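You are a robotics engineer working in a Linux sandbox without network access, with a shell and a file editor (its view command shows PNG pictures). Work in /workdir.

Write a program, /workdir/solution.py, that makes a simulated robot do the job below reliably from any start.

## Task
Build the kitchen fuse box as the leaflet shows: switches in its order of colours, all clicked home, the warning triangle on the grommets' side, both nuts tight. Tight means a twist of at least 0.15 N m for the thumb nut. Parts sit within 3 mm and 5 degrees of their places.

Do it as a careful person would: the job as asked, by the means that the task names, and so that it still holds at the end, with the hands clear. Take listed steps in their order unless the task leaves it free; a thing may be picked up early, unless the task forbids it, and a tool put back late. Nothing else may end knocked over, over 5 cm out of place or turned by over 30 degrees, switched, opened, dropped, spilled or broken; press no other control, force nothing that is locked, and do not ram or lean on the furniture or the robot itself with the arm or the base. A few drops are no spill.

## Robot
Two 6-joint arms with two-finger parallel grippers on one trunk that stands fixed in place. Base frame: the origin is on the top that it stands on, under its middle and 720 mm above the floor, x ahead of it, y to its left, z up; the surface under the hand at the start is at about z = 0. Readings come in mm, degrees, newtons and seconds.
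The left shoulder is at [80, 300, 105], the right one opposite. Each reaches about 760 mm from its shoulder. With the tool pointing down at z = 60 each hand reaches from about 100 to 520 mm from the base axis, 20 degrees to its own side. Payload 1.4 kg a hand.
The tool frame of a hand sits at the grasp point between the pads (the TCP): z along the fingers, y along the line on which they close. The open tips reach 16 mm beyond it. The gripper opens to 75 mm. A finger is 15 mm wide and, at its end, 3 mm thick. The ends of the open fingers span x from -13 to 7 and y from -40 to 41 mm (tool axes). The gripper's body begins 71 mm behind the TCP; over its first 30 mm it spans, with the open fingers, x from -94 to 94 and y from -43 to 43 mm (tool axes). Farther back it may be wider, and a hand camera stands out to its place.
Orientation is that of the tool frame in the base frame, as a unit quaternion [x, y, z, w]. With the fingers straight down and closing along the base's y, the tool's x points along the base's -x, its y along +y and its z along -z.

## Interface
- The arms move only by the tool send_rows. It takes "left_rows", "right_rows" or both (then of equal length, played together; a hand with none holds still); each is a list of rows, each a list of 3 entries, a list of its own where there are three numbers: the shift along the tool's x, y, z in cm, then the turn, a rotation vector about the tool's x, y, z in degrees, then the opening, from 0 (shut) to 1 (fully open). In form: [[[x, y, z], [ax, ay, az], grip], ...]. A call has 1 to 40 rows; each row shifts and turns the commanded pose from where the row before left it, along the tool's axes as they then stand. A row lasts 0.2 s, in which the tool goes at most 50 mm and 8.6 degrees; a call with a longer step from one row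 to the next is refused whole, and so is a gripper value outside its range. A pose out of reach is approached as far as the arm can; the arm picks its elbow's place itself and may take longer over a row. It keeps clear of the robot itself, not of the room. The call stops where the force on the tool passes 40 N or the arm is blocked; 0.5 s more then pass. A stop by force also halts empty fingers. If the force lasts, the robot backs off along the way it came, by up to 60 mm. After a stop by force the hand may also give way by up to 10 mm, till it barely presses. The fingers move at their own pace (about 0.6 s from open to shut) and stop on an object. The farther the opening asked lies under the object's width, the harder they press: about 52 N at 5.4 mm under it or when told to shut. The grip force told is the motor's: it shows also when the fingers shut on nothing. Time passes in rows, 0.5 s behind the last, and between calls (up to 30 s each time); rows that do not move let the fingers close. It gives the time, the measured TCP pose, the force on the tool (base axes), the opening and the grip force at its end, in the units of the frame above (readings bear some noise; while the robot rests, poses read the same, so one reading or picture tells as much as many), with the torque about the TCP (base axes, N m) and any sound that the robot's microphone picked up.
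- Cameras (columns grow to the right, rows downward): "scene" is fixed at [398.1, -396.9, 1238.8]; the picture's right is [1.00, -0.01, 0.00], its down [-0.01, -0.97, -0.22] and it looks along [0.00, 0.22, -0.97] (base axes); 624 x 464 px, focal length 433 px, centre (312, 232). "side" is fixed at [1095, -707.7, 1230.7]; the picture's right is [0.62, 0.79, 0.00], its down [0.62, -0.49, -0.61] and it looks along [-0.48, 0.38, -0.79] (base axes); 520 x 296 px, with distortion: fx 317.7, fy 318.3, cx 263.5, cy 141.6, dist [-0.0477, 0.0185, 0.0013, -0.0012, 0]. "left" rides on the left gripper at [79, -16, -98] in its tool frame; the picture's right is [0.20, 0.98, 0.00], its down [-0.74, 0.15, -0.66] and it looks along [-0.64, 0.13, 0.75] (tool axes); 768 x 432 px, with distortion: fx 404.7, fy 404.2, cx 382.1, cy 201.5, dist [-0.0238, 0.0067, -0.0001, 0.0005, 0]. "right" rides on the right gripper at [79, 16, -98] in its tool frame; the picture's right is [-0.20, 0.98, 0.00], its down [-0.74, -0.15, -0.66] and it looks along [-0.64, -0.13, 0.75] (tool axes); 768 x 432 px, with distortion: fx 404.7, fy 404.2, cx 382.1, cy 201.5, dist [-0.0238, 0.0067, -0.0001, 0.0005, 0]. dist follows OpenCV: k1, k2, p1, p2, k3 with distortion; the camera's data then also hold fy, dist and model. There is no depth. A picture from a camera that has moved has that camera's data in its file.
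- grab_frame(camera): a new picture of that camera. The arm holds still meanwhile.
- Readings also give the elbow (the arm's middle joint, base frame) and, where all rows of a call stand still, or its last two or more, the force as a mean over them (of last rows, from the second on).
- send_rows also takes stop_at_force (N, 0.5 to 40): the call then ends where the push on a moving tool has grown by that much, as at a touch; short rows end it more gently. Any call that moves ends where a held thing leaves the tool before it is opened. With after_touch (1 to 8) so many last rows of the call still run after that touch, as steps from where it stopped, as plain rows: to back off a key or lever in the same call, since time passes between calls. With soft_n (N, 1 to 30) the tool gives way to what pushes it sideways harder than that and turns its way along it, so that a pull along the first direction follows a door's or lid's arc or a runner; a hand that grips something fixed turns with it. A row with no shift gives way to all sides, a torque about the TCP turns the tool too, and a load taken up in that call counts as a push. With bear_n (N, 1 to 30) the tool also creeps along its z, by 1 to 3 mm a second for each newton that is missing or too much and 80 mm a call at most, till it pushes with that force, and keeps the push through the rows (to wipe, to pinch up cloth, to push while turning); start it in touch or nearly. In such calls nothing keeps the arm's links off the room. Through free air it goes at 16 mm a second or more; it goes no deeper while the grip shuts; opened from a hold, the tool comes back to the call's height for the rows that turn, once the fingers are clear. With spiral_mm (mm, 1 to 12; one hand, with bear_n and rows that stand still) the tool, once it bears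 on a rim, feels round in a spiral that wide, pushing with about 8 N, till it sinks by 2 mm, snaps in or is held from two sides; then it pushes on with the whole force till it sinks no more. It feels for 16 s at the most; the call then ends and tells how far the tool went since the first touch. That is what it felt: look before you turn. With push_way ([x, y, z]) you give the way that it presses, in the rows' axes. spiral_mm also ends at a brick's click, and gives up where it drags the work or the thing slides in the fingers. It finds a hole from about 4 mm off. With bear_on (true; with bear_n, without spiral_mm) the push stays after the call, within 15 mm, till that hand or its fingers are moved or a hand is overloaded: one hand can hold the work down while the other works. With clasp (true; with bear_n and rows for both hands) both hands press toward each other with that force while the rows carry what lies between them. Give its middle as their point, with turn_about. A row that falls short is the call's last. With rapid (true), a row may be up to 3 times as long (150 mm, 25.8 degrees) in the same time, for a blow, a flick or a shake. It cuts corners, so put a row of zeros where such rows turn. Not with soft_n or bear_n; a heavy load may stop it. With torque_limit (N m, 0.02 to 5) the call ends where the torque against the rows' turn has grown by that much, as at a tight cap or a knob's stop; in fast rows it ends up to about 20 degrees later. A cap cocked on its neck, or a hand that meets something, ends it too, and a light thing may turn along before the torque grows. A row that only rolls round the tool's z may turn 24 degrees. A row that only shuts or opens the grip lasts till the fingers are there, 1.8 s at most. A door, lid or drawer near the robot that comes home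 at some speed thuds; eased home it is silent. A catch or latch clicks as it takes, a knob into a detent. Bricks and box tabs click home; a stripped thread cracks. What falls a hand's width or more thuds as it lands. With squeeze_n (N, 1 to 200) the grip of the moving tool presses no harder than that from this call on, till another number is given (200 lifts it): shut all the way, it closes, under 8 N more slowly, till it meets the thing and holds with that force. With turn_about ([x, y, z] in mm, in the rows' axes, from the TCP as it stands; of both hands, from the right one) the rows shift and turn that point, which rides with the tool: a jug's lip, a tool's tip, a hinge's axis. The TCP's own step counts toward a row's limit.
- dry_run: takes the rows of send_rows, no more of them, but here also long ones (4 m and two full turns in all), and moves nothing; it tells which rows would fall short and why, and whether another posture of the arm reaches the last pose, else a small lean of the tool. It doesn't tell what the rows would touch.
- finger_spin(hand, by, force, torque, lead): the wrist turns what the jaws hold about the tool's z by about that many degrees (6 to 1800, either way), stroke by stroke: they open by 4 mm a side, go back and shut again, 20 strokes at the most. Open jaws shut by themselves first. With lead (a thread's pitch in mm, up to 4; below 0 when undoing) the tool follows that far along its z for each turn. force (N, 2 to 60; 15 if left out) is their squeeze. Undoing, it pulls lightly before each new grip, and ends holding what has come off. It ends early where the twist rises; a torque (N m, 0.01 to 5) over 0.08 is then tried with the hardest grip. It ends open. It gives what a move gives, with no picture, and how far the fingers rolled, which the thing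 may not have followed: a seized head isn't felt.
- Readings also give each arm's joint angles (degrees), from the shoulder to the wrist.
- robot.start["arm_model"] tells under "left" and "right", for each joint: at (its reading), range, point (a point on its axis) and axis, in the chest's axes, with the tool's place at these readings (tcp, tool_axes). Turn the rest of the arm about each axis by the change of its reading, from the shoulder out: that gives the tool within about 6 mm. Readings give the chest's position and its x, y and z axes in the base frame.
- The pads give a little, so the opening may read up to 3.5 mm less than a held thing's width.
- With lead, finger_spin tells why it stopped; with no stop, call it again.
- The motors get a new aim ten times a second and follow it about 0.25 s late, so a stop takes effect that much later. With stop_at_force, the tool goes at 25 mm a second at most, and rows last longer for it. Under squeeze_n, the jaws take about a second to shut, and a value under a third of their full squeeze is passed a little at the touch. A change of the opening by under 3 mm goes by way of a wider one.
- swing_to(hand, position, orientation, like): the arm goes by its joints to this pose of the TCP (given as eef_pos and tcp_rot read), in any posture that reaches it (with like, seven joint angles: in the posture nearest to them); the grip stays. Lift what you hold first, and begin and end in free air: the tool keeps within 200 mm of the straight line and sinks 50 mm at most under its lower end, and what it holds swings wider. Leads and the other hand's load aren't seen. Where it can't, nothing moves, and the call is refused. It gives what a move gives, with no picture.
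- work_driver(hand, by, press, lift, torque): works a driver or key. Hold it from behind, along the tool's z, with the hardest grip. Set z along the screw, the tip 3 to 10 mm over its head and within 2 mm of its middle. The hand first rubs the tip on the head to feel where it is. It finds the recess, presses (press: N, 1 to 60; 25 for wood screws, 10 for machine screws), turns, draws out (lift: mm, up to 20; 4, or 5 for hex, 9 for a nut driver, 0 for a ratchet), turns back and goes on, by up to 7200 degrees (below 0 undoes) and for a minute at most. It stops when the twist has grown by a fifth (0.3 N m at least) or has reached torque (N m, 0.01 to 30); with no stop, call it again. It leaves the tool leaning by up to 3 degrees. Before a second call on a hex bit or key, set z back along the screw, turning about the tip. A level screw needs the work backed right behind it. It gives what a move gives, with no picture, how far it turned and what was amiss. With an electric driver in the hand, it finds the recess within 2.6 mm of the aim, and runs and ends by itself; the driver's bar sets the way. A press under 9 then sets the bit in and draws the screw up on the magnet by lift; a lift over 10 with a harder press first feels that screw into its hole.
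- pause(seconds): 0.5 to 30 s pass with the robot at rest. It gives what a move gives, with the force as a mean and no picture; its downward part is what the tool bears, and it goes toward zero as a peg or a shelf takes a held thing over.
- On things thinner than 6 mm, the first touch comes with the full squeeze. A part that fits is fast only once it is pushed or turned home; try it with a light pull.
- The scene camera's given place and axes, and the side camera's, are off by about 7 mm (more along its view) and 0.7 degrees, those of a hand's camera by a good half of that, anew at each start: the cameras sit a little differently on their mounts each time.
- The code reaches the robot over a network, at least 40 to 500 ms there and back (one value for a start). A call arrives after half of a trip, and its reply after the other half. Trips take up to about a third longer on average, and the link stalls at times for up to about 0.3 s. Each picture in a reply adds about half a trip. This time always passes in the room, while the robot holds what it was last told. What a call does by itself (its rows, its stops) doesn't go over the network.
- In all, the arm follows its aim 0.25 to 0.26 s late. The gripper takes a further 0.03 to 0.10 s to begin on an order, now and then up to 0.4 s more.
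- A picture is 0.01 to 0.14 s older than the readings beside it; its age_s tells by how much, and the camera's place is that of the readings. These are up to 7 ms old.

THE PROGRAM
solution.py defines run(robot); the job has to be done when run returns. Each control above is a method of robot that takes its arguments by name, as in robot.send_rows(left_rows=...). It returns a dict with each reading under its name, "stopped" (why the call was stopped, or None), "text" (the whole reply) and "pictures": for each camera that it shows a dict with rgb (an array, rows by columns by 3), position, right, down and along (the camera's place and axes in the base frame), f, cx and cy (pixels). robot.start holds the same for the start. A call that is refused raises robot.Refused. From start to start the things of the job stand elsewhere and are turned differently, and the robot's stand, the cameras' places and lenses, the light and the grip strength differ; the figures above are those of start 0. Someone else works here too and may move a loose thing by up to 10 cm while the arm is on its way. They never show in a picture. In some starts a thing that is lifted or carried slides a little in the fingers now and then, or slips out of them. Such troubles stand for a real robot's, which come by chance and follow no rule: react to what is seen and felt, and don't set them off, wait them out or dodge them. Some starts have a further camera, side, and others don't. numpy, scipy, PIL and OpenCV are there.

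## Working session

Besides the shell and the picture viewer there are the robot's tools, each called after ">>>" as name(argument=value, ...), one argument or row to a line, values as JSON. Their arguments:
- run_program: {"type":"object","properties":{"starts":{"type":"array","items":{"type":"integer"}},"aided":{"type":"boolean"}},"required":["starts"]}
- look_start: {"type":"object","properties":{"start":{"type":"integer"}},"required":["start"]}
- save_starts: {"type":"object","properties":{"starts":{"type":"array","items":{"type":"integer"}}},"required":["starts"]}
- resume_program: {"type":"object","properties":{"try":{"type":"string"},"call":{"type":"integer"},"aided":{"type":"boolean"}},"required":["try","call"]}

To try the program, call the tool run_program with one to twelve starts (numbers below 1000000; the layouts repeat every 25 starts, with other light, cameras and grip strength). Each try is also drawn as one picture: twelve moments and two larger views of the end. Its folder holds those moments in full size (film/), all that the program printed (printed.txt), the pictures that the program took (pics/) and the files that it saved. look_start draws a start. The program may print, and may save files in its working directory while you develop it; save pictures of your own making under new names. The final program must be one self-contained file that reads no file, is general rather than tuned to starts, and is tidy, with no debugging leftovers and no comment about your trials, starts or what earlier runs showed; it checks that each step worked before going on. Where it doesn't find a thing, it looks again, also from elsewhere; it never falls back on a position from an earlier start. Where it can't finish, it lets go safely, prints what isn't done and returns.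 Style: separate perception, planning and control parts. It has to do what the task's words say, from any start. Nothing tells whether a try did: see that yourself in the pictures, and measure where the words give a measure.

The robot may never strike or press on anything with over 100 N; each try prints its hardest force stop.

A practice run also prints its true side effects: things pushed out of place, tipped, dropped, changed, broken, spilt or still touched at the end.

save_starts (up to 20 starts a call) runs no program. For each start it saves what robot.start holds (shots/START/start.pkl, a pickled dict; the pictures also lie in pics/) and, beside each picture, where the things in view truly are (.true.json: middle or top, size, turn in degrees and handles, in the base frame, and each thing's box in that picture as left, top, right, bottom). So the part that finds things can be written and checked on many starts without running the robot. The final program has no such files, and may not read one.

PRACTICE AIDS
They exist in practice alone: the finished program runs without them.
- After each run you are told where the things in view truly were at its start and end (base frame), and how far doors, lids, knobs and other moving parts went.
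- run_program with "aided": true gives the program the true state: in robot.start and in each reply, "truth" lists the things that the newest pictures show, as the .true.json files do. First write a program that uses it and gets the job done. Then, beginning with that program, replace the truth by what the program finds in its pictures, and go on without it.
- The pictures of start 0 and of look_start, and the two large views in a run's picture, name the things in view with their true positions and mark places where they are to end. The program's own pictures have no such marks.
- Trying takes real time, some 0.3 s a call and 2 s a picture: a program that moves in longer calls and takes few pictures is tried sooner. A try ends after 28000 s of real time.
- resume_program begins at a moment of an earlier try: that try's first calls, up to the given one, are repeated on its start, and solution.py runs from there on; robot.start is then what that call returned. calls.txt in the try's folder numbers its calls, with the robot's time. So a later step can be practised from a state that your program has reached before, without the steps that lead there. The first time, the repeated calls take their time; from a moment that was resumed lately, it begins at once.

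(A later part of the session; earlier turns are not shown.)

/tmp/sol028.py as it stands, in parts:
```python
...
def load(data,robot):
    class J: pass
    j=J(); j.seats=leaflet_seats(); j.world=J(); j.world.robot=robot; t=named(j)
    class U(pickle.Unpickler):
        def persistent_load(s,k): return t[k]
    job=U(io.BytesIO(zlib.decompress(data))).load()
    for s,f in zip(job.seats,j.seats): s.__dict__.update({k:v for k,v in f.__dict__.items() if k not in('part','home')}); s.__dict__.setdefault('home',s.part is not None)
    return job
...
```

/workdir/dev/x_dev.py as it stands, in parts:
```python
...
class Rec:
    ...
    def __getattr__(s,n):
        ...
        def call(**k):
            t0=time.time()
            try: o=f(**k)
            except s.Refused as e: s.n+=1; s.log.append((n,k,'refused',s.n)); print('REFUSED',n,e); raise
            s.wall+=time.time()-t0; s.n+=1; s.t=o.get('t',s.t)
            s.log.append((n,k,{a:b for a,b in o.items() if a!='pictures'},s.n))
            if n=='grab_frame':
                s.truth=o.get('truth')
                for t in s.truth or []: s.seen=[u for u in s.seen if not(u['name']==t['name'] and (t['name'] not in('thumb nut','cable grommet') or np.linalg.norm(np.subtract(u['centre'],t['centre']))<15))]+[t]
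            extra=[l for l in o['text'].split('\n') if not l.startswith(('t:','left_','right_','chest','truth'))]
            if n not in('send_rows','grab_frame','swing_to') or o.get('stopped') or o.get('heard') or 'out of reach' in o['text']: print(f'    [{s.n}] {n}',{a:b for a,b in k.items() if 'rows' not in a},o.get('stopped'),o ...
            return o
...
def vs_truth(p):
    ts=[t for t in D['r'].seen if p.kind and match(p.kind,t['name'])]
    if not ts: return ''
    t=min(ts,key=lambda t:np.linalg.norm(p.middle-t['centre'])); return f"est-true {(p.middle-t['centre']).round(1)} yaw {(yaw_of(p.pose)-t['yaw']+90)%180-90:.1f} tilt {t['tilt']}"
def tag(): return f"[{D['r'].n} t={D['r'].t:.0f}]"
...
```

```bash
cd /workdir; t(){ sed -n "/$2/,/$3/p" runs/028_start$1/trace.txt | sed 's/  */ /g; s/edges //; s/colours //; s/est-true/ET/; s/ tilt 0//; s/\[ /[/g; s/(right hand): the torque.*//' | cut -c1-${4:-150}; }; t 1 "=== seat 15" "=== seat 17" 125 | grep -E "sweep|send_rows|MISS|===" | sed 's/ off F.*//; s/send_rows //' | cut -c1-90; python3 - <<'E'
import pickle,numpy as np
log=pickle.load(open('runs/028_start1/log.pkl','rb'))
for m,a,o,n in log[1:]:
    if 1174<=n<=1195 and m!='grab_frame' and o!='refused':
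        rows=a.get('right_rows',[]); print(n,m[:5],len(rows),'turn',np.round(np.sum([r[1] for r in rows],0),1) if rows else '',a.get('torque_limit'),'j6',o['right_joint angles'][6],'M',o['right_moment'],'w',o['right_grip_width'],f"t{o['t']:.0f}")
E
```

```text
[869 t=2008] === seat 15 thumb nut wall 2289 robot 1879
 sweep 29 tight False M [-0.03, 0.01, 0.02] j6 109 51.7 [890 t=2060] off [-1.85 -0.98 5.96
 [897 t=2071] MISS thumb nut False [-0.85 -1.49 8.84 -0.22 -0.17 -0. ]
 [903] {'torque_limit': 0.11} stopped in row 8 
 sweep 30 tight True M [0.05, -0.12, 0.02] j6 -78 13.8 [904 t=2091]
 sweep 31 tight False M [-0.04, 0.05, -0.02] j6 -80 52.2 [912 t=2110]
 sweep 30 tight False M [0.12, -0.07, 0.03] j6 108 12.8 [919 t=2130]
 sweep 30 tight True M [0.09, -0.09, -0.04] j6 108 14.3 [927 t=2154]
 sweep 31 tight False M [-0.08, -0.08, -0.04] j6 -80 52.1 [935 t=2178]
 sweep 30 tight False M [0.09, -0.1, -0.01] j6 108 13.3 [942 t=2197]
 [949] {'torque_limit': 0.11} stopped in row 4 
 sweep 30 tight True M [0.11, -0.26, 0.01] j6 -103 14.1 [950 t=2214]
 [957] {'torque_limit': 0.22} stopped in row 9 
 sweep 31 tight True M [-0.11, 0.0, -0.02] j6 -104 51.8 [958 t=2225]
 sweep 31 tight False M [0.11, -0.21, -0.02] j6 -80 51.8 [966 t=2244]
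 sweep 30 tight False M [0.02, -0.05, 0.03] j6 108 13.7 [974 t=2264]
 [980] {'torque_limit': 0.11} stopped in row 29 
 sweep 30 tight True M [-0.04, 0.06, 0.02] j6 56 13.2 [981 t=2289]
 sweep 31 tight False M [0.05, -0.1, 0.03] j6 -80 52.1 [989 t=2310]
 sweep 30 tight False M [-0.06, 0.09, 0.01] j6 108 13.3 [997 t=2331]
 sweep 30 tight False M [0.08, 0.07, 0.04] j6 108 13.2 [1004 t=2358]
 [1010] {'torque_limit': 0.11} stopped in row 31 
 sweep 30 tight True M [-0.12, 0.18, 0.06] j6 87 14.7 [1011 t=2383]
 [1018] {'torque_limit': 0.22} stopped in row 3 
 sweep 31 tight True M [0.22, -0.09, 0.02] j6 -111 52.0 [1019 t=2398]
 [1026] {'torque_limit': 0.22} stopped in row 4 
 sweep 31 tight True M [0.04, -0.03, -0.04] j6 -110 52.2 [1027 t=2407]
 [1035 t=2418] MISS thumb nut True [-0.19 -0.85 2.98 1.03 0.94 -0. ]
[1035 t=2418] === seat 16 thumb nut wall 2674 robot 2250
 [1064] {'torque_limit': 0.5} stopped in row 3 
 sweep 32 tight True M [-0.1, 0.08, -0.08] j6 -104 52.5 [1065 t=2484] off [2.05 1.1 7.22 0
 [1072 t=2494] MISS thumb nut False [2.15 3.48 10.91 0.93 0.36 -0. ]
 sweep 31 tight False M [-0.15, -0.34, 0.03] j6 108 52.1 [1092 t=2537] off [-2.13 0.38 6.6
 [1099 t=2548] MISS thumb nut False [-0.93 2.15 9.93 -0.48 1.02 0. ]
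 [1105] {'torque_limit': 0.11} stopped in row 4 
 sweep 32 tight True M [0.09, -0.11, 0.11] j6 -108 14.6 [1106 t=2566]
 sweep 31 tight False M [0.04, -0.05, 0.01] j6 -80 51.9 [1114 t=2584]
 sweep 32 tight False M [0.08, -0.11, 0.0] j6 112 13.0 [1121 t=2605]
 sweep 32 tight False M [0.04, -0.12, -0.04] j6 113 13.8 [1129 t=2629]
 sweep 32 tight False M [0.03, -0.15, 0.0] j6 112 13.1 [1136 t=2654]
 sweep 32 tight False M [0.01, -0.16, -0.03] j6 112 13.3 [1143 t=2679]
 sweep 32 tight False M [-0.05, -0.06, 0.05] j6 113 14.2 [1151 t=2704]
 sweep 32 tight False M [0.05, -0.07, 0.0] j6 112 12.9 [1158 t=2730]
 sweep 32 tight False M [0.05, -0.14, -0.02] j6 113 12.8 [1165 t=2757]
 sweep 32 tight True M [0.0, 0.05, -0.02] j6 112 12.4 [1173 t=2781]
 [1180] {'torque_limit': 0.22} stopped in row 16 
 sweep 31 tight True M [0.14, -0.46, 0.03] j6 -99 52.6 [1181 t=2803]
 [1188] {'torque_limit': 0.22} stopped in row 14 
 sweep 31 tight True M [0.03, -0.05, -0.03] j6 -101 52.1 [1189 t=2817]
 [1197 t=2828] MISS thumb nut True [0.5 -0.82 2.34 -0.09 -0.02 0. ]
[1197 t=2828] === seat 17 clear window wall 3090 robot 2651
1174 send_ 1 turn [0 0 0] None j6 112.1 M [-0.01, -0.03, -0.02] w 38.2 t2782
1175 send_ 39 turn [  -1.7    6.8 -246.5] None j6 -112.1 M [-0.01, 0.03, -0.03] w 38.2 t2791
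1176 swing 0 turn  None j6 -112.1 M [-0.04, 0.01, -0.01] w 38.2 t2792
1178 send_ 6 turn [ 0.1 -0.2 -0.2] None j6 -112.1 M [-0.04, -0.03, -0.05] w 38.2 t2794
1179 send_ 1 turn [0 0 0] None j6 -112.0 M [-0.15, 0.26, 0.01] w 23.8 t2796
1180 send_ 33 turn [ 0.8 -0.1 32.3] 0.22 j6 -99.1 M [-0.18, 0.11, -0.03] w 23.8 t2802
1181 swing 0 turn  None j6 -99.1 M [0.14, -0.46, 0.03] w 23.8 t2803
1182 send_ 1 turn [0 0 0] None j6 -99.1 M [0.01, 0.02, -0.03] w 37.6 t2804
1183 send_ 9 turn [  0.5   0.4 -12.2] None j6 -111.7 M [-0.01, -0.01, 0.0] w 37.6 t2807
1184 swing 0 turn  None j6 -111.6 M [-0.03, 0.01, 0.01] w 37.6 t2808
1186 send_ 6 turn [-0.1 -0.  -0.1] None j6 -112.2 M [-0.05, 0.02, 0.0] w 37.6 t2810
1187 send_ 1 turn [0 0 0] None j6 -112.2 M [0.44, -0.27, 0.01] w 23.7 t2811
1188 send_ 33 turn [ 0.8 -0.1 32.3] 0.22 j6 -101.3 M [0.01, -0.14, -0.06] w 23.6 t2816
1189 swing 0 turn  None j6 -101.3 M [0.03, -0.05, -0.03] w 23.6 t2817
1190 send_ 1 turn [0 0 0] None j6 -101.3 M [0.0, 0.03, -0.02] w 38.6 t2818
1191 send_ 7 turn [  0.3   0.1 -10.1] None j6 -111.9 M [-0.02, -0.01, -0.04] w 38.6 t2820
1192 swing 0 turn  None j6 -111.9 M [-0.01, 0.03, 0.0] w 38.6 t2821
1194 send_ 9 turn [-0.  -0.   0.1] None j6 -112.0 M [0.01, -0.02, -0.03] w 38.6 t2824
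1195 send_ 13 turn [12.8 33.5 -6.2] None j6 -75.7 M [-0.08, 0.01, 0.0] w 38.6 t2828
```

```bash
cd /workdir; cat > dev/t.sh <<'E'
#!/bin/bash
# t.sh RUN FROM TO [width]
sed -n "/$2/,/$3/p" /workdir/runs/$1/trace.txt | sed 's/  */ /g; s/edges //; s/colours //; s/est-true/ET/; s/ tilt 0$//; s/\[ /[/g; s/(right hand): the torque.*//; s/send_rows {} //; s/\[0. 0. 1.\]/up/; s/ t=[0-9]*//' | cut -c1-${4:-150}
E
chmod +x dev/t.sh; dev/t.sh 028_start0 "\[425 " "\[46[0-9]\]" 230 | tail -22; echo; dev/t.sh 028_start1 "=== seat 3" "=== seat 4" 120 | grep -vE "settled|push|fit box" | head -40
```

```text
 [426] set down at [140. -120. 0.] up
 [431] fit box 0.59 of 19, 0.67 [-0.67 -1.14 -0.98 -0.24 -0.03 0.23] BAD 
 [431] fit green earth bar 0.28 of 220, 0.55 [-0.67 -0.67 0.6 -0.15 2.92 -0.13] BAD ET [-1.7 -4. -0.6] yaw 0.2
 [431] fit green earth bar 0.26 of 230, 0.55 [-0.14 -0.93 -2.28 0.46 4.85 -0.16] BAD ET [-1.7 -4. -0.6] yaw 0.2
 settled 0.58 [432] off F [-0.3, -1.6, -1.2] w 13.0 snap
 push 3 [434] off F [0.2, 1.2, 1.5] w 13.0 snap
 [437] take green earth bar [140. -121. 11.] right slant 0 width 60 at [0. 0. 21.5]
 [440] fit green earth bar 0.33 of 271, 0.80 [-1.03 -0.92 0.1 0.26 0.01 -0.13] ET [0.2 -3.1 -0.9] yaw -0.2
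 [443] fit green earth bar 0.31 of 248, 0.68 [-0.61 0. 0.38 0.22 0.01 -0.45] ET [0.9 -3.4 -0.7] yaw -0.7
 settled 0.36 [444] off F [0.2, 0.5, -0.4] w 72.8 snap
 settled 0.33 [445] off F [-0.2, 0.2, -0.3] w 72.8 snap
 [446] width 58.7
 [446] insert
 [450] fit green earth bar 0.19 of 234, 0.62 [-0.44 1.7 -0.51 4.88 -0.04 0.16] BAD ET [2.3 -2.9 -0.5] yaw -0.2 tilt 1
 [450] fit green earth bar 0.21 of 234, 0.64 [-0.47 3.22 -0.52 10.09 -0.2 0.28] BAD ET [2.3 -2.9 -0.5] yaw -0.2 tilt 1
Trying again, as the green earth bar is not seen in the fingers.
 [451] set down at [140. -120. 0.] up
 [455] fit green earth bar 0.51 of 225, 0.74 [-0.25 2.39 1.17 21.71 -0.12 0.93] ET [1.9 -2.5 -0. ] yaw 0.5 tilt 1
 [457] None None ["right hand out of reach, approached as far as the arm can: row 1 (row 1: the arm would meet the robot's body; short by 6.0 mm and 2.0 degrees)", "right joints allow a turn about the tool's z of: [130.0, 0.0]"]
Trying again, as the arm fell short.
 [459] set down at [140. -120. 0.] up
 [461] None None ["right hand out of reach, approached as far as the arm can: row 12 (row 12: the arm would meet the robot's body; short by 4.0 mm and 0.0 degrees)", "right joints allow a turn about the tool's z of: [130.0, 0.0]"]

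[313] === seat 3 cable grommet wall 909 robot 685
 [316] take clear window [304. -443. 8.] right slant 0 width 10.2 at [0. -0. 24.5]
 [319] fit clear window 0.85 of 207, 1.00 [2.68 2.65 3.15 -0.39 -0.01 0.1 ] ET [-2.3 3.7 -0.8] yaw 0.2
 [322] fit clear window 0.81 of 128, 0.99 [-2.08 0.56 0.85 -0.58 -0.14 0.36] ET [-4.2 0.1 -0.1] yaw 0.4
 [329] width 11.1
 [329] set down at [390. -480. -4.5] up
 [333] fit clear window 0.77 of 93, 0.97 [-0.75 0.9 0.23 0.16 -0.02 -0.54] ET [-5.1 -1.8 0.5] yaw 0.5 tilt 1
 [339] take cable grommet [150. -326. 10.] right slant 45 width 12.9 at [-8.13 0. 21.13]
 [342] fit cable grommet 0.72 of 75, 0.93 [-1.68 -0.25 0.14 0.04 0.07 -0.08] ET [-1.4 1.3 -0.2] yaw -0.7
 [345] fit cable grommet 0.75 of 96, 0.90 [1.69 0.49 -0.08 -0.31 0.03 -0.07] ET [-5.4 1.6 -0.2] yaw -1.0
 [345] fit thumb nut 0.29 of 89, 0.45 [2.1 3.44 0.44 0.01 -0.04 -4.22] BAD 
 [345] fit thumb nut 0.29 of 89, 0.46 [2.11 3.44 0.45 0.06 -0.06 -4.69] BAD 
 [345] FORGET thumb nut [120. -447. 9.] 0.71
 [352] width 12.1
 [352] set down at [290. -480. 0.] up
 [356] fit cable grommet 0.76 of 66, 0.85 [0.44 0.58 -0.15 0.37 -0.12 0.14] ET [-5.8 1. -1. ] yaw -0.1
 [362] survey 5 ['thumb nut']
 [363] target [186. -443. 15.]
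 [367] target [-18. 226. 15.]
 [373] target [208. 77. 15.]
 [376] target [612. -362. 15.]
 [381] target [317. -549. 15.]
 [384] fit cable grommet 0.85 of 71, 0.86 [-0.79 1.59 0.02 -0.02 -0. -0.67] ET [-7.7 1.3 0.2] yaw -0.6
 [384] surveyed, missing ['thumb nut'] wall 1053 robot 801
 [384] take cable grommet [289. -481. 10.] right slant 0 width 12.9 at [-0. 0. 24.5]
 [388] fit cable grommet 0.76 of 75, 0.90 [4.23 -1.59 -0.22 0.08 -0.15 0.14] ET [-3.5 3.9 0.1] yaw -0.5
 [388] ADD thumb nut [126. -443. 9.] up 1.10 
 [391] fit cable grommet 0.77 of 138, 0.92 [-3.78 0.71 -0.64 0.25 0. 0.14] ET [-6.2 1.5 -0.2] yaw -0.2
 [394] width 12.2
 [394] insert
 [398] fit cable grommet 0.74 of 93, 0.92 [0.85 -0.63 0.67 -0.32 -0.09 -0.07] ET [-4.4 0.8 0.6] yaw -0.5 tilt 1
 [400] fit cable grommet 0.76 of 93, 0.95 [-0. -0.01 0.01 0.06 -0.02 -0.06] ET [-4.4 0.7 0.2] yaw -0.5
 [406] fit cable grommet 0.90 of 64, 0.95 [-0.03 -0.01 -0.1 -0.01 0.55 0.09] ET [-4. 0.7 0.2] yaw -0.4 tilt 1
 [408] SEATED cable grommet False [0.05 -0.44 -0.36 -0.1 -0.59 -0.01]
 [411] fit cable grommet 0.91 of 73, 0.97 [-0.53 -0.01 1.86 -0.77 -1.24 0.17] ET [-4.1 0.1 2. ] yaw -0.3
 [411] MISS cable grommet False [0.51 -0.41 1.43 0.68 0.66 0.16]
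[411] === seat 4 red main switch wall 1122 robot 861
```

```bash
cd /workdir; wc -l src/*.py; cat src/00_head.py src/10_geometry.py src/15_kinematics.py
```

```text
    14 src/00_head.py
   229 src/10_geometry.py
    82 src/15_kinematics.py
   204 src/20_models.py
   186 src/25_kit.py
   285 src/30_views.py
   288 src/35_fitting.py
   137 src/40_world.py
   306 src/42_search.py
   170 src/45_space.py
    37 src/46_looking.py
   242 src/47_transfer.py
   176 src/50_arm.py
   306 src/60_skills.py
   207 src/70_job.py
  2869 total
"""Builds the kitchen fuse box of the leaflet with a two-armed robot.

Lengths are in mm and angles in degrees unless told otherwise. Poses are 4 x 4 matrices, twists are
(shift in mm, rotation vector in radians).
"""
import contextlib
import functools
import itertools

import cv2
import numpy as np
from scipy.sparse.csgraph import dijkstra
from scipy.spatial.transform import Rotation


# ======================================================================================================
# Geometry
# ======================================================================================================


def turn(axis, degrees):
    """Pose that turns about an axis through the origin; the axis is 'x', 'y', 'z' or a vector."""
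    direction = np.eye(3)['xyz'.index(axis)] if isinstance(axis, str) else unit(axis)
    return from_twist([0, 0, 0, *direction * np.radians(degrees)])


def shift(x=0.0, y=0.0, z=0.0):
    pose = np.eye(4)
    pose[:3, 3] = x, y, z
    return pose


def planar(x, y, yaw, z=0.0):
    return shift(x, y, z) @ turn('z', yaw)


def yaw_of(pose):
    return float(np.degrees(np.arctan2(pose[1, 0], pose[0, 0])))


def unit(vector):
    vector = np.asarray(vector, float)
    return vector / np.maximum(np.linalg.norm(vector, axis=-1, keepdims=True), 1e-12)


def inverse(pose):
    result = np.eye(4)
    result[:3, :3] = pose[:3, :3].T
    result[:3, 3] = -pose[:3, :3].T @ pose[:3, 3]
    return result


def apply(pose, points):
    """Points as a pose places them; an array of poses gives an array of point sets."""
    offset = pose[:3, 3] if pose.ndim == 2 else pose[..., None, :3, 3]
    return np.asarray(points, float) @ pose[..., :3, :3].swapaxes(-1, -2) + offset


def from_twist(twist):
    pose = np.eye(4)
    pose[:3, :3] = cv2.Rodrigues(np.array(twist[3:], float))[0]
    pose[:3, 3] = twist[:3]
    return pose


def to_twist(pose):
    return np.r_[pose[:3, 3], Rotation.from_matrix(pose[:3, :3]).as_rotvec()]


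def gap(a, b):
    """Distance and angle between two poses."""
    cosine = (np.trace(a[:3, :3].T @ b[:3, :3]) - 1) / 2
    return float(np.linalg.norm(a[:3, 3] - b[:3, 3])), float(np.degrees(np.arccos(np.clip(cosine, -1, 1))))


def about(point, pose):
    """The same turn, about an axis through a point."""
    return shift(*point) @ pose @ shift(*np.negative(point))


def adjoint(pose):
    """Matrix that takes a twist in the pose's own frame to the frame that the pose is given in."""
    result = np.zeros((6, 6))
    result[:3, :3] = result[3:, 3:] = pose[:3, :3]
    result[:3, 3:] = np.cross(pose[:3, 3], pose[:3, :3].T).T
    return result


def frame(axes, origin):
    """Pose from three nearly orthogonal axes, given as rows."""
    u, _, v = np.linalg.svd(np.array(axes, float).T)
    pose = shift(*origin)
    pose[:3, :3] = u @ v
    return pose


DOWN = turn('y', 180)
HALF_TURN = turn('z', 180)


class Solid:
    """Convex body between two polygons with equally many corners."""

    def __init__(self, low, high, colour, smooth=False, sharp=True):
        count = len(low)
        self.corners = np.vstack([low, high]).astype(float)
        self.colour = np.array(colour, float)
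        ring = np.arange(count)
        after = (ring + 1) % count
        faces = [ring, ring + count] + [np.array([i, j, j + count, i + count]) for i, j in zip(ring, after)]
        middle = self.corners.mean(0)
        normals = []
        for face in faces:
            points = self.corners[face] - middle
            normal = unit(np.cross(points, np.roll(points, -1, 0)).sum(0))
            normals.append(normal * np.sign(normal @ points.mean(0)))
        self.normals = np.array(normals)
        self.offsets = (self.corners @ self.normals.T).max(0)
        self.faces = faces
        self.decal = np.linalg.norm(self.corners[:count] - self.corners[count:], axis=1).max() < 0.2
        # An edge is (corner, corner, face, face, shows only as an outline).
        self.edges = [(i + count, j + count, 1, i + 2, False) for i, j in zip(ring, after)] if sharp else []
        if sharp and not self.decal:
            self.edges += [(i, j, 0, i + 2, False) for i, j in zip(ring, after)]
            self.edges += [(j, j + count, i + 2, j + 2, smooth) for i, j in zip(ring, after)]


def prism(axis, outline, start, end, colour, **style):
    """Outline, given in the other two axes, drawn out along an axis."""
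    index = 'xyz'.index(axis)
    outline = np.array(outline, float)
    return Solid(np.insert(outline, index, start, 1), np.insert(outline, index, end, 1), colour, **style)


def rectangle(us, vs):
    return [(us[0], vs[0]), (us[1], vs[0]), (us[1], vs[1]), (us[0], vs[1])]


def block(xs, ys, zs, colour, **style):
    return prism('z', rectangle(xs, ys), *zs, colour, **style)


def cylinder(centre, radius, span, colour, axis='z', sides=12):
    angles = (np.arange(sides) + 0.5) * 2 * np.pi / sides
    radius = radius * 2 / (1 + np.cos(np.pi / sides))
    return prism(axis, centre + radius * np.c_[np.cos(angles), np.sin(angles)], *span, colour, smooth=True)


def both(half):
    return -half, half


class Shape:
    """A set of solids, with sample points along its edges and on its faces."""

    def __init__(self, solids, pitch=3.0):
        self.solids = solids
        self.pitch = pitch
        self.normals = np.vstack([s.normals for s in solids])
        self.offsets = np.concatenate([s.offsets for s in solids])
        sizes = [len(s.normals) for s in solids]
        self.starts = np.r_[0, np.cumsum(sizes)[:-1]]
        self.colours = np.repeat([s.colour for s in solids], sizes, 0)
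        self.corners = np.vstack([s.corners for s in solids])
        self.low, self.high = self.corners.min(0), self.corners.max(0)
        self.middle = (self.low + self.high) / 2
        self.radius = float(np.linalg.norm(self.high - self.middle))
        self.bounds = np.array([[s.corners.min(0), s.corners.max(0)] for s in solids])

    def edges(self):
        """Points on the edges, with direction, the normals of both faces and the outline flag."""
        rows = []
        for solid in self.solids:
            for i, j, f, g, smooth in solid.edges:
                a, b = solid.corners[i], solid.corners[j]
                count = max(1, round(np.linalg.norm(b - a) / self.pitch))
                shared = np.concatenate([unit(b - a), solid.normals[f], solid.normals[g], [smooth]])
                rows.append(np.hstack([a + (b - a) * (np.arange(count)[:, None] + 0.5) / count, np.tile(shared, (count, 1))]))
        rows = np.vstack(rows)
        rows = rows[self.distance(rows[:, :3]) > -0.12]
        return rows[:, :3], rows[:, 3:6], rows[:, 6:9], rows[:, 9:12], rows[:, 12] > 0

    def skin(self):
        """Evenly spread points on the surface, the corners among them."""
        pitch = max(6.0, self.radius / 9)
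        points = [self.corners]
        for solid in self.solids:
            for a, b, c, d in (solid.corners[face] for face in solid.faces if len(face) == 4):
                u, v = (np.linspace(0, 1, int(np.linalg.norm(end - a) / pitch) + 2) for end in (b, d))
                u, v = (w.reshape(-1, 1) for w in np.meshgrid(u, v))
                points.append((1 - v) * (a + u * (b - a)) + v * (d + u * (c - d)))
        points = np.vstack(points)
        points = points[np.argsort(-np.abs((points - self.middle) / (self.high - self.low)).sum(1), kind='stable')]
        return points[np.unique(np.rint(points / pitch), axis=0, return_index=True)[1]]

    def _planes(self):
        """The bounding planes of the solids that have volume, in one array for each number of faces."""
        groups = {}
        for solid in self.solids:
            if not solid.decal:
                groups.setdefault(len(solid.normals), []).append(np.c_[solid.normals, -solid.offsets])
        return [np.array(group, np.float32) for group in groups.values()]

    def distance(self, points):
        """Signed distance of points from the shape; a little too small near edges."""
        columns = np.vstack([points.T, np.ones(len(points))], dtype=np.float32)
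        return np.min([(planes @ columns).max(1).min(0) for planes in self._planes], 0)

    def cast(self, origin, rays):
        """For each ray the distance to the first hit (inf for none) and the face that is hit."""
        depth = np.full(len(rays), np.inf)
        face = np.zeros(len(rays), int)
        centres = self.bounds.mean(1) - origin
        radii = np.linalg.norm(self.bounds[:, 1] - self.bounds[:, 0], axis=1) / 2
        near = (centres ** 2).sum(1) - (rays @ centres.T) ** 2 < radii ** 2
        for solid, start, passing in zip(self.solids, self.starts, near.T):
            which = np.flatnonzero(passing)
            if not len(which):
                continue
            slope = rays[which] @ solid.normals.T
            slope[slope == 0] = 1e-12
            reach = (solid.offsets - solid.normals @ origin) / slope
            entries = np.where(slope < 0, reach, -np.inf)
            entry = entries.max(1)
            hit = (entry < np.where(slope > 0, reach, np.inf).min(1)) & (entry > 0) & (entry < depth[which])
            depth[which[hit]] = entry[hit]
            face[which[hit]] = start + entries[hit].argmax(1)
        return depth, face


class Thing:
    """A shape at a pose."""

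    def __init__(self, shape, pose):
        self.shape, self.pose = shape, pose

    @property
    def middle(self):
        return apply(self.pose, self.shape.middle)



class Kinematics:
    """One arm's geometry: a turret, three parallel joints and two wrist joints whose axes meet."""

    USED = [0, 1, 3, 4, 5, 6]

    def __init__(self, start, side):
        model = start['arm_model'][side]
        chest = frame(start['chest axes'], start['chest position'])
        self.side = side
        self.home = np.array(model['at'], float)[self.USED]
        self.limits = np.array(model['range'], float)[self.USED]
        self.points = apply(chest, np.array(model['point'])[self.USED])
        self.axes = unit(np.array(model['axis'])[self.USED] @ chest[:3, :3].T)
        self.tool = chest @ frame(model['tool_axes'], model['tcp'])
        self.base = self.points[0] * [1, 1, 0]
        along = np.linalg.lstsq(np.c_[self.axes[4], -self.axes[5]], self.points[5] - self.points[4], rcond=None)[0]
        self.wrist = self.points[4] + along[0] * self.axes[4]
        self.radial = np.cross(self.axes[1], self.axes[0])
        self.screws = np.zeros((6, 4, 4))
        self.screws[:, :3, :3], self.screws[:, :3, 3] = np.cross(np.eye(3), self.axes[:, None]), np.cross(self.points, self.axes)

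    def chain(self, joints):
        """Tool poses, points on the joint axes and the axes, for an array of postures."""
        angles = np.radians(np.asarray(joints, float) - self.home)[..., None, None]
        motions = np.eye(4) + np.sin(angles) * self.screws + (1 - np.cos(angles)) * (self.screws @ self.screws)
        for index in range(1, 6):
            motions[..., index, :, :] = motions[..., index - 1, :, :] @ motions[..., index, :, :]
        points, axes = (motions[..., :3, :3] @ vectors[..., None] for vectors in (self.points, self.axes))
        return motions[..., 5, :, :] @ self.tool, points[..., 0] + motions[..., :3, 3], axes[..., 0]

    def forward(self, joints):
        return self.chain(joints)[0]

    def jacobian(self, joints):
        """Twist of the tool in its own frame for each degree of each joint."""
        tool, points, axes = self.chain(joints)
        rotation = tool[:3, :3].T
        return np.radians(np.vstack([rotation @ np.cross(axes, tool[:3, 3] - points).T, rotation @ axes.T]))

    def solve(self, poses):
        """Postures for an array of tool poses, with the elbow up; NaN where there is none."""
        def angle(axis, a, b):
            return np.arctan2((np.cross(a, b) * axis).sum(-1), (a * b).sum(-1) - (a * axis).sum(-1) * (b * axis).sum(-1))

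        def rotated(axis, by, vector):
            by = by[..., None]
            parallel = (vector * axis).sum(-1, keepdims=True) * axis
            return parallel + (vector - parallel) * np.cos(by) + np.cross(axis, vector) * np.sin(by)

        def flat(vector):
            return vector @ self.radial + 1j * (vector @ up)

        up, pitch, yaw, roll = self.axes[[0, 1, 4, 5]]
        motion = np.asarray(poses) @ inverse(self.tool)
        wrist = motion[..., :3, :3] @ self.wrist + motion[..., :3, 3] - self.base
        first = angle(up, self.wrist - self.base, wrist)
        wrist, new_roll, rolled = (rotated(up, -first, v) for v in (wrist, motion[..., :3, :3] @ roll, motion[..., :3, :3] @ yaw))
        new_yaw = unit(np.cross(new_roll, pitch)) * np.sign(np.cross(roll, pitch) @ yaw)
        bend = angle(pitch, yaw, new_yaw)
        fifth = angle(new_yaw, rotated(pitch, bend, roll), new_roll)
        sixth = angle(new_roll, new_yaw, rolled)
        upper, fore = flat(self.points[2] - self.points[1]), flat(self.points[3] - self.points[2])
        goal = flat(wrist + self.base - self.points[1]) + flat(self.points[3] - self.wrist) * np.exp(-1j * bend)
        cosine = (abs(goal) ** 2 - abs(upper) ** 2 - abs(fore) ** 2) / (2 * abs(upper * fore))
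        third = np.arccos(np.where(np.abs(cosine) < 1, cosine, np.nan)) + np.angle(fore / upper)
        second = np.angle(upper + fore * np.exp(-1j * np.nan_to_num(third))) - np.angle(goal)
        steps = np.stack([first, second, third, bend - second - third, fifth, sixth], -1)
        return (self.home + np.degrees(steps) + 180) % 360 - 180

    def leeway(self, joints):
        """Degrees left to the nearest joint limit; negative where there is no posture."""
        return np.nan_to_num(np.minimum(joints - self.limits[:, 0], self.limits[:, 1] - joints).min(-1), nan=-90)

    def weight(self, joints):
        """Rough torque of the arm's own weight on each joint, in N m."""
        tool, points, axes = self.chain(joints)
        masses = np.array([1.0, 0.9, 0.4, 0.4, 0.8])
        centres = np.array([points[1:3].mean(0), points[2:4].mean(0), points[4], points[5], apply(tool, [-44, 0, -100])])
        torques = np.einsum('mjk,jk->mj', np.cross(centres[:, None] - points, [0, 0, -9.81e-3]), axes)
        return masses @ np.tril(torques, 1)
```

```bash
cd /workdir; cat src/50_arm.py
```

```text
# ======================================================================================================
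# Control: one arm
# ======================================================================================================


class Trouble(Exception):
    """A step did not go as planned."""


class Friction:
    """Learns how far each joint's aim has to lead it, by direction and load."""

    def __init__(self):
        self.factors = np.array([[0, -0.1, -0.1, -0.05, 0, 0], [0.6, 1.05, 1.05, 1.15, 1.15, 0.95],
                                 [0, -0.045, 0, 0, 0, 0], [0, 0.14, 0.1, 0.2, 0, 0]]).T
        self.covariance = np.tile(np.diag([0.08, 0.25, 0.03, 0.04]) ** 2, (6, 1, 1))

    @staticmethod
    def features(directions, weight):
        load = weight - [0, 4.2, 5.2, 0.2, 0, 0]
        return np.stack([np.ones(6), directions, load, directions * load], 1)

    def lead(self, directions, weight):
        return (self.features(directions, weight) * self.factors).sum(1)

    def learn(self, directions, weight, lags):
        self.covariance += np.diag([0.01, 0.015, 0, 0]) ** 2
        for joint, features in enumerate(self.features(directions, weight)):
            if directions[joint]:
                link = self.covariance[joint] @ features
                gain = link / (features @ link + 0.18 ** 2)
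                self.factors[joint] += gain * np.clip(lags[joint] - features @ self.factors[joint], -0.6, 0.6)
                self.covariance[joint] -= np.outer(gain, link)


class Arm:
    """Moves one arm by its joints, making up for their friction and their softness."""

    STIFFNESS = np.array([80.0, 80.0, 80.0, 10.0, 10.0, 10.0])
    JUMP = np.array([0.09, 0.17, 0.17, 0.14, 0.12, 0.15])

    def __init__(self, robot, hand):
        self.robot, self.hand, self.side, self.model = robot, hand, hand.side, hand.model
        self.grip = 1.0
        self.friction = Friction()
        self.reply, self.heard, self.aim = robot.start, '', None
        self.regain_aim()

    def read(self, reply):
        """Takes in a reply's readings; the tool's position refines the rounded joint angles."""
        self.reply = reply
        self.heard += reply.get('heard') or ''
        joints = np.array(reply[self.side + '_joint angles'])[self.model.USED]
        tool = self.model.forward(joints)
        jacobian = tool[:3, :3] @ self.model.jacobian(joints)[:3]
        miss = np.array(reply[self.side + '_eef_pos']) - tool[:3, 3]
        self.hand.moved_to(joints + jacobian.T @ np.linalg.solve(jacobian @ jacobian.T + 6 * np.eye(3), miss))
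        self.hand.opening = reply[self.side + '_grip_width']

    def rows(self, postures, start):
        """Rows that take the commanded pose through the postures."""
        rows = []
        for pose in self.model.forward(np.clip(postures, *(self.model.limits + [0.7, -0.7]).T)):
            count = int(max(gap(start, pose)[0] / 48, gap(start, pose)[1] / 8.4)) + 1
            for remaining in range(count, 0, -1):
                step = to_twist(inverse(start) @ pose) / remaining
                rows.append([(step[:3] / 10).tolist(), np.degrees(step[3:]).tolist(), float(self.grip)])
                start = start @ from_twist(step)
        return rows

    def send(self, postures, **limits):
        rows = self.rows(postures, self.aim)
        for first in range(0, len(rows), 40):
            batch = rows[first:first + 40]
            reply = self.robot.send_rows(**{self.side + '_rows': batch}, **limits)
            for move, rotation, _ in batch:
                self.aim = self.aim @ from_twist(np.r_[np.array(move) * 10, np.radians(rotation)])
            self.read(reply)
            if reply['stopped'] or 'out of reach' in reply['text']:
                self.regain_aim()
                raise Trouble(reply['stopped'] or 'the arm fell short')

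    def regain_aim(self):
        """Gives the arm a known aim where it stands; rows only tell changes, so their small losses add up."""
        aim = self.model.forward(self.hand.joints + self.lead(self.hand.joints))
        try:
            self.read(self.robot.swing_to(hand=self.side, position=aim[:3, 3].tolist(), like=self.reply[self.side + '_joint angles'],
                                          orientation=Rotation.from_matrix(aim[:3, :3]).as_quat().tolist()))
        except self.robot.Refused:
            pass
        self.aim = aim

    def lead(self, joints, directions=0.0):
        return self.friction.lead(np.zeros(6) + directions, self.model.weight(joints))

    def follow(self, postures, learn=True):
        """Goes through the postures and comes to rest at the last, with no pull left on the joints."""
        path = np.vstack([self.hand.joints, postures])
        directions = np.clip(np.diff(path, axis=0) / 0.03, -1, 1)
        aims = [joints + self.lead(joints, way) for joints, way in zip(path[1:], directions)]
        first = path[0] + self.lead(path[0], 0.8 * directions[0])
        self.send([first] + aims + [aims[-1]] * 3 + [path[-1] + self.lead(path[-1])])
        if learn:
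            run = path[-1] - path[max(0, len(path) - 5)]
            sure = (np.abs(run) > 0.5) & (run * directions[-1] >= np.abs(run))
            self.friction.learn(np.where(sure, directions[-1], 0), self.model.weight(path[-1]), aims[-1] - self.hand.joints)

    def straight(self, pose, step=6.0, learn=True):
        """Moves the tool along a straight line to where it truly has the pose."""
        distance, angle = gap(self.hand.pose, pose)
        postures = [leaned(self.hand, stage, 15, 1.5) for stage in between(self.hand.pose, pose, int(max(distance, 3 * angle) / step) + 1)]
        if any(posture is None for posture in postures):
            raise Trouble('the pose is out of reach')
        self.follow(postures, learn)

    def settle(self, pose, point, tolerance, tries=10):
        """Nudges the tool to a pose with as few joints as will do, since each moves in small jumps.

        What counts is the error at a point of the tool's frame; the tolerance is a twist in the room's axes.
        """
        subsets, stuck = np.array(list(itertools.product([False, True], repeat=6))[1:]), np.zeros(6)
        for attempt in range(tries + 1):
            here = self.hand.pose @ shift(*point)
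            scale = np.kron(np.eye(2), here[:3, :3]) / tolerance[:, None]
            error = scale @ to_twist(inverse(here) @ pose @ shift(*point))
            if np.abs(error).max() < 1 + 0.05 * attempt or attempt == tries:
                return float(np.abs(error).max())
            jacobian = scale @ adjoint(shift(*np.negative(point))) @ self.model.jacobian(self.hand.joints)
            options = []
            for subset in subsets:
                step = np.zeros(6)
                step[subset] = np.linalg.lstsq(jacobian[:, subset], error, rcond=None)[0]
                step = np.sign(step) * np.maximum(np.abs(step), 1.3 * self.JUMP)
                options.append((((error - jacobian @ step) ** 2).sum() + ((jacobian * self.JUMP * subset) ** 2).sum(), step))
            step = min(options, key=lambda option: option[0])[1]
            start = self.hand.joints
            aim = start + step + self.lead(start, np.sign(step)) + np.where(stuck * step > 0, stuck, 0)
            kick = np.sign(step) * np.maximum(0.45 - np.abs(step), 0)
            self.send([aim + kick, aim, aim, start + step + self.lead(start)])
            stayed = (self.hand.joints - start) * step < 0.3 * step ** 2
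            stuck = np.where(step == 0, stuck, np.clip(stuck + 0.2 * np.sign(step), -0.8, 0.8) * stayed)

    def give(self, joints, force, point):
        """By how much the joints' aims must lie beyond a posture for a point of the tool to push down with a force."""
        force = -force * self.hand.pose_at(joints)[2, :3]
        torques = np.degrees(self.model.jacobian(joints)).T @ np.r_[force, np.cross(point, force)] / 1000
        return np.degrees(torques / self.STIFFNESS)

    def sweep(self, poses, force, point, limit):
        """Rolls through the poses while pushing down; tells whether the twist against it reached a limit, in N m."""
        path = np.vstack([self.hand.joints, self.hand.readings_for(poses)])
        directions = np.clip(np.diff(path, axis=0) / 0.1, -1, 1)
        aims = [joints + self.lead(joints, way) + self.give(joints, force, point) for joints, way in zip(path[1:], directions)]
        try:
            self.send(aims + [aims[-1]] * 2, torque_limit=limit)
        except Trouble as trouble:
            if 'torque' in str(trouble) or 'twist' in str(trouble):
                return True
            raise
        twist = np.radians(path[-1] - self.hand.joints)[5] * self.STIFFNESS[5]
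        self.relax()
        return twist > limit

    def push(self, pose, force, point):
        """Pushes down with a point of the tool, which stands about at the pose; a tremor frees the joints' friction."""
        joints = self.hand.readings_for(pose)
        aim = joints + self.give(joints, force, point)
        self.send([aim + self.lead(joints, way) for way in (0.7, -0.7, 0.7, -0.7, 0)])

    def relax(self):
        self.send([self.hand.joints + self.lead(self.hand.joints)] * 2)

    def set_grip(self, opening, squeeze=200):
        self.grip = float(np.clip(opening / FULL_OPENING, 0, 1))
        self.read(self.robot.send_rows(**{self.side + '_rows': [[[0, 0, 0], [0, 0, 0], self.grip]]}, squeeze_n=squeeze))
```

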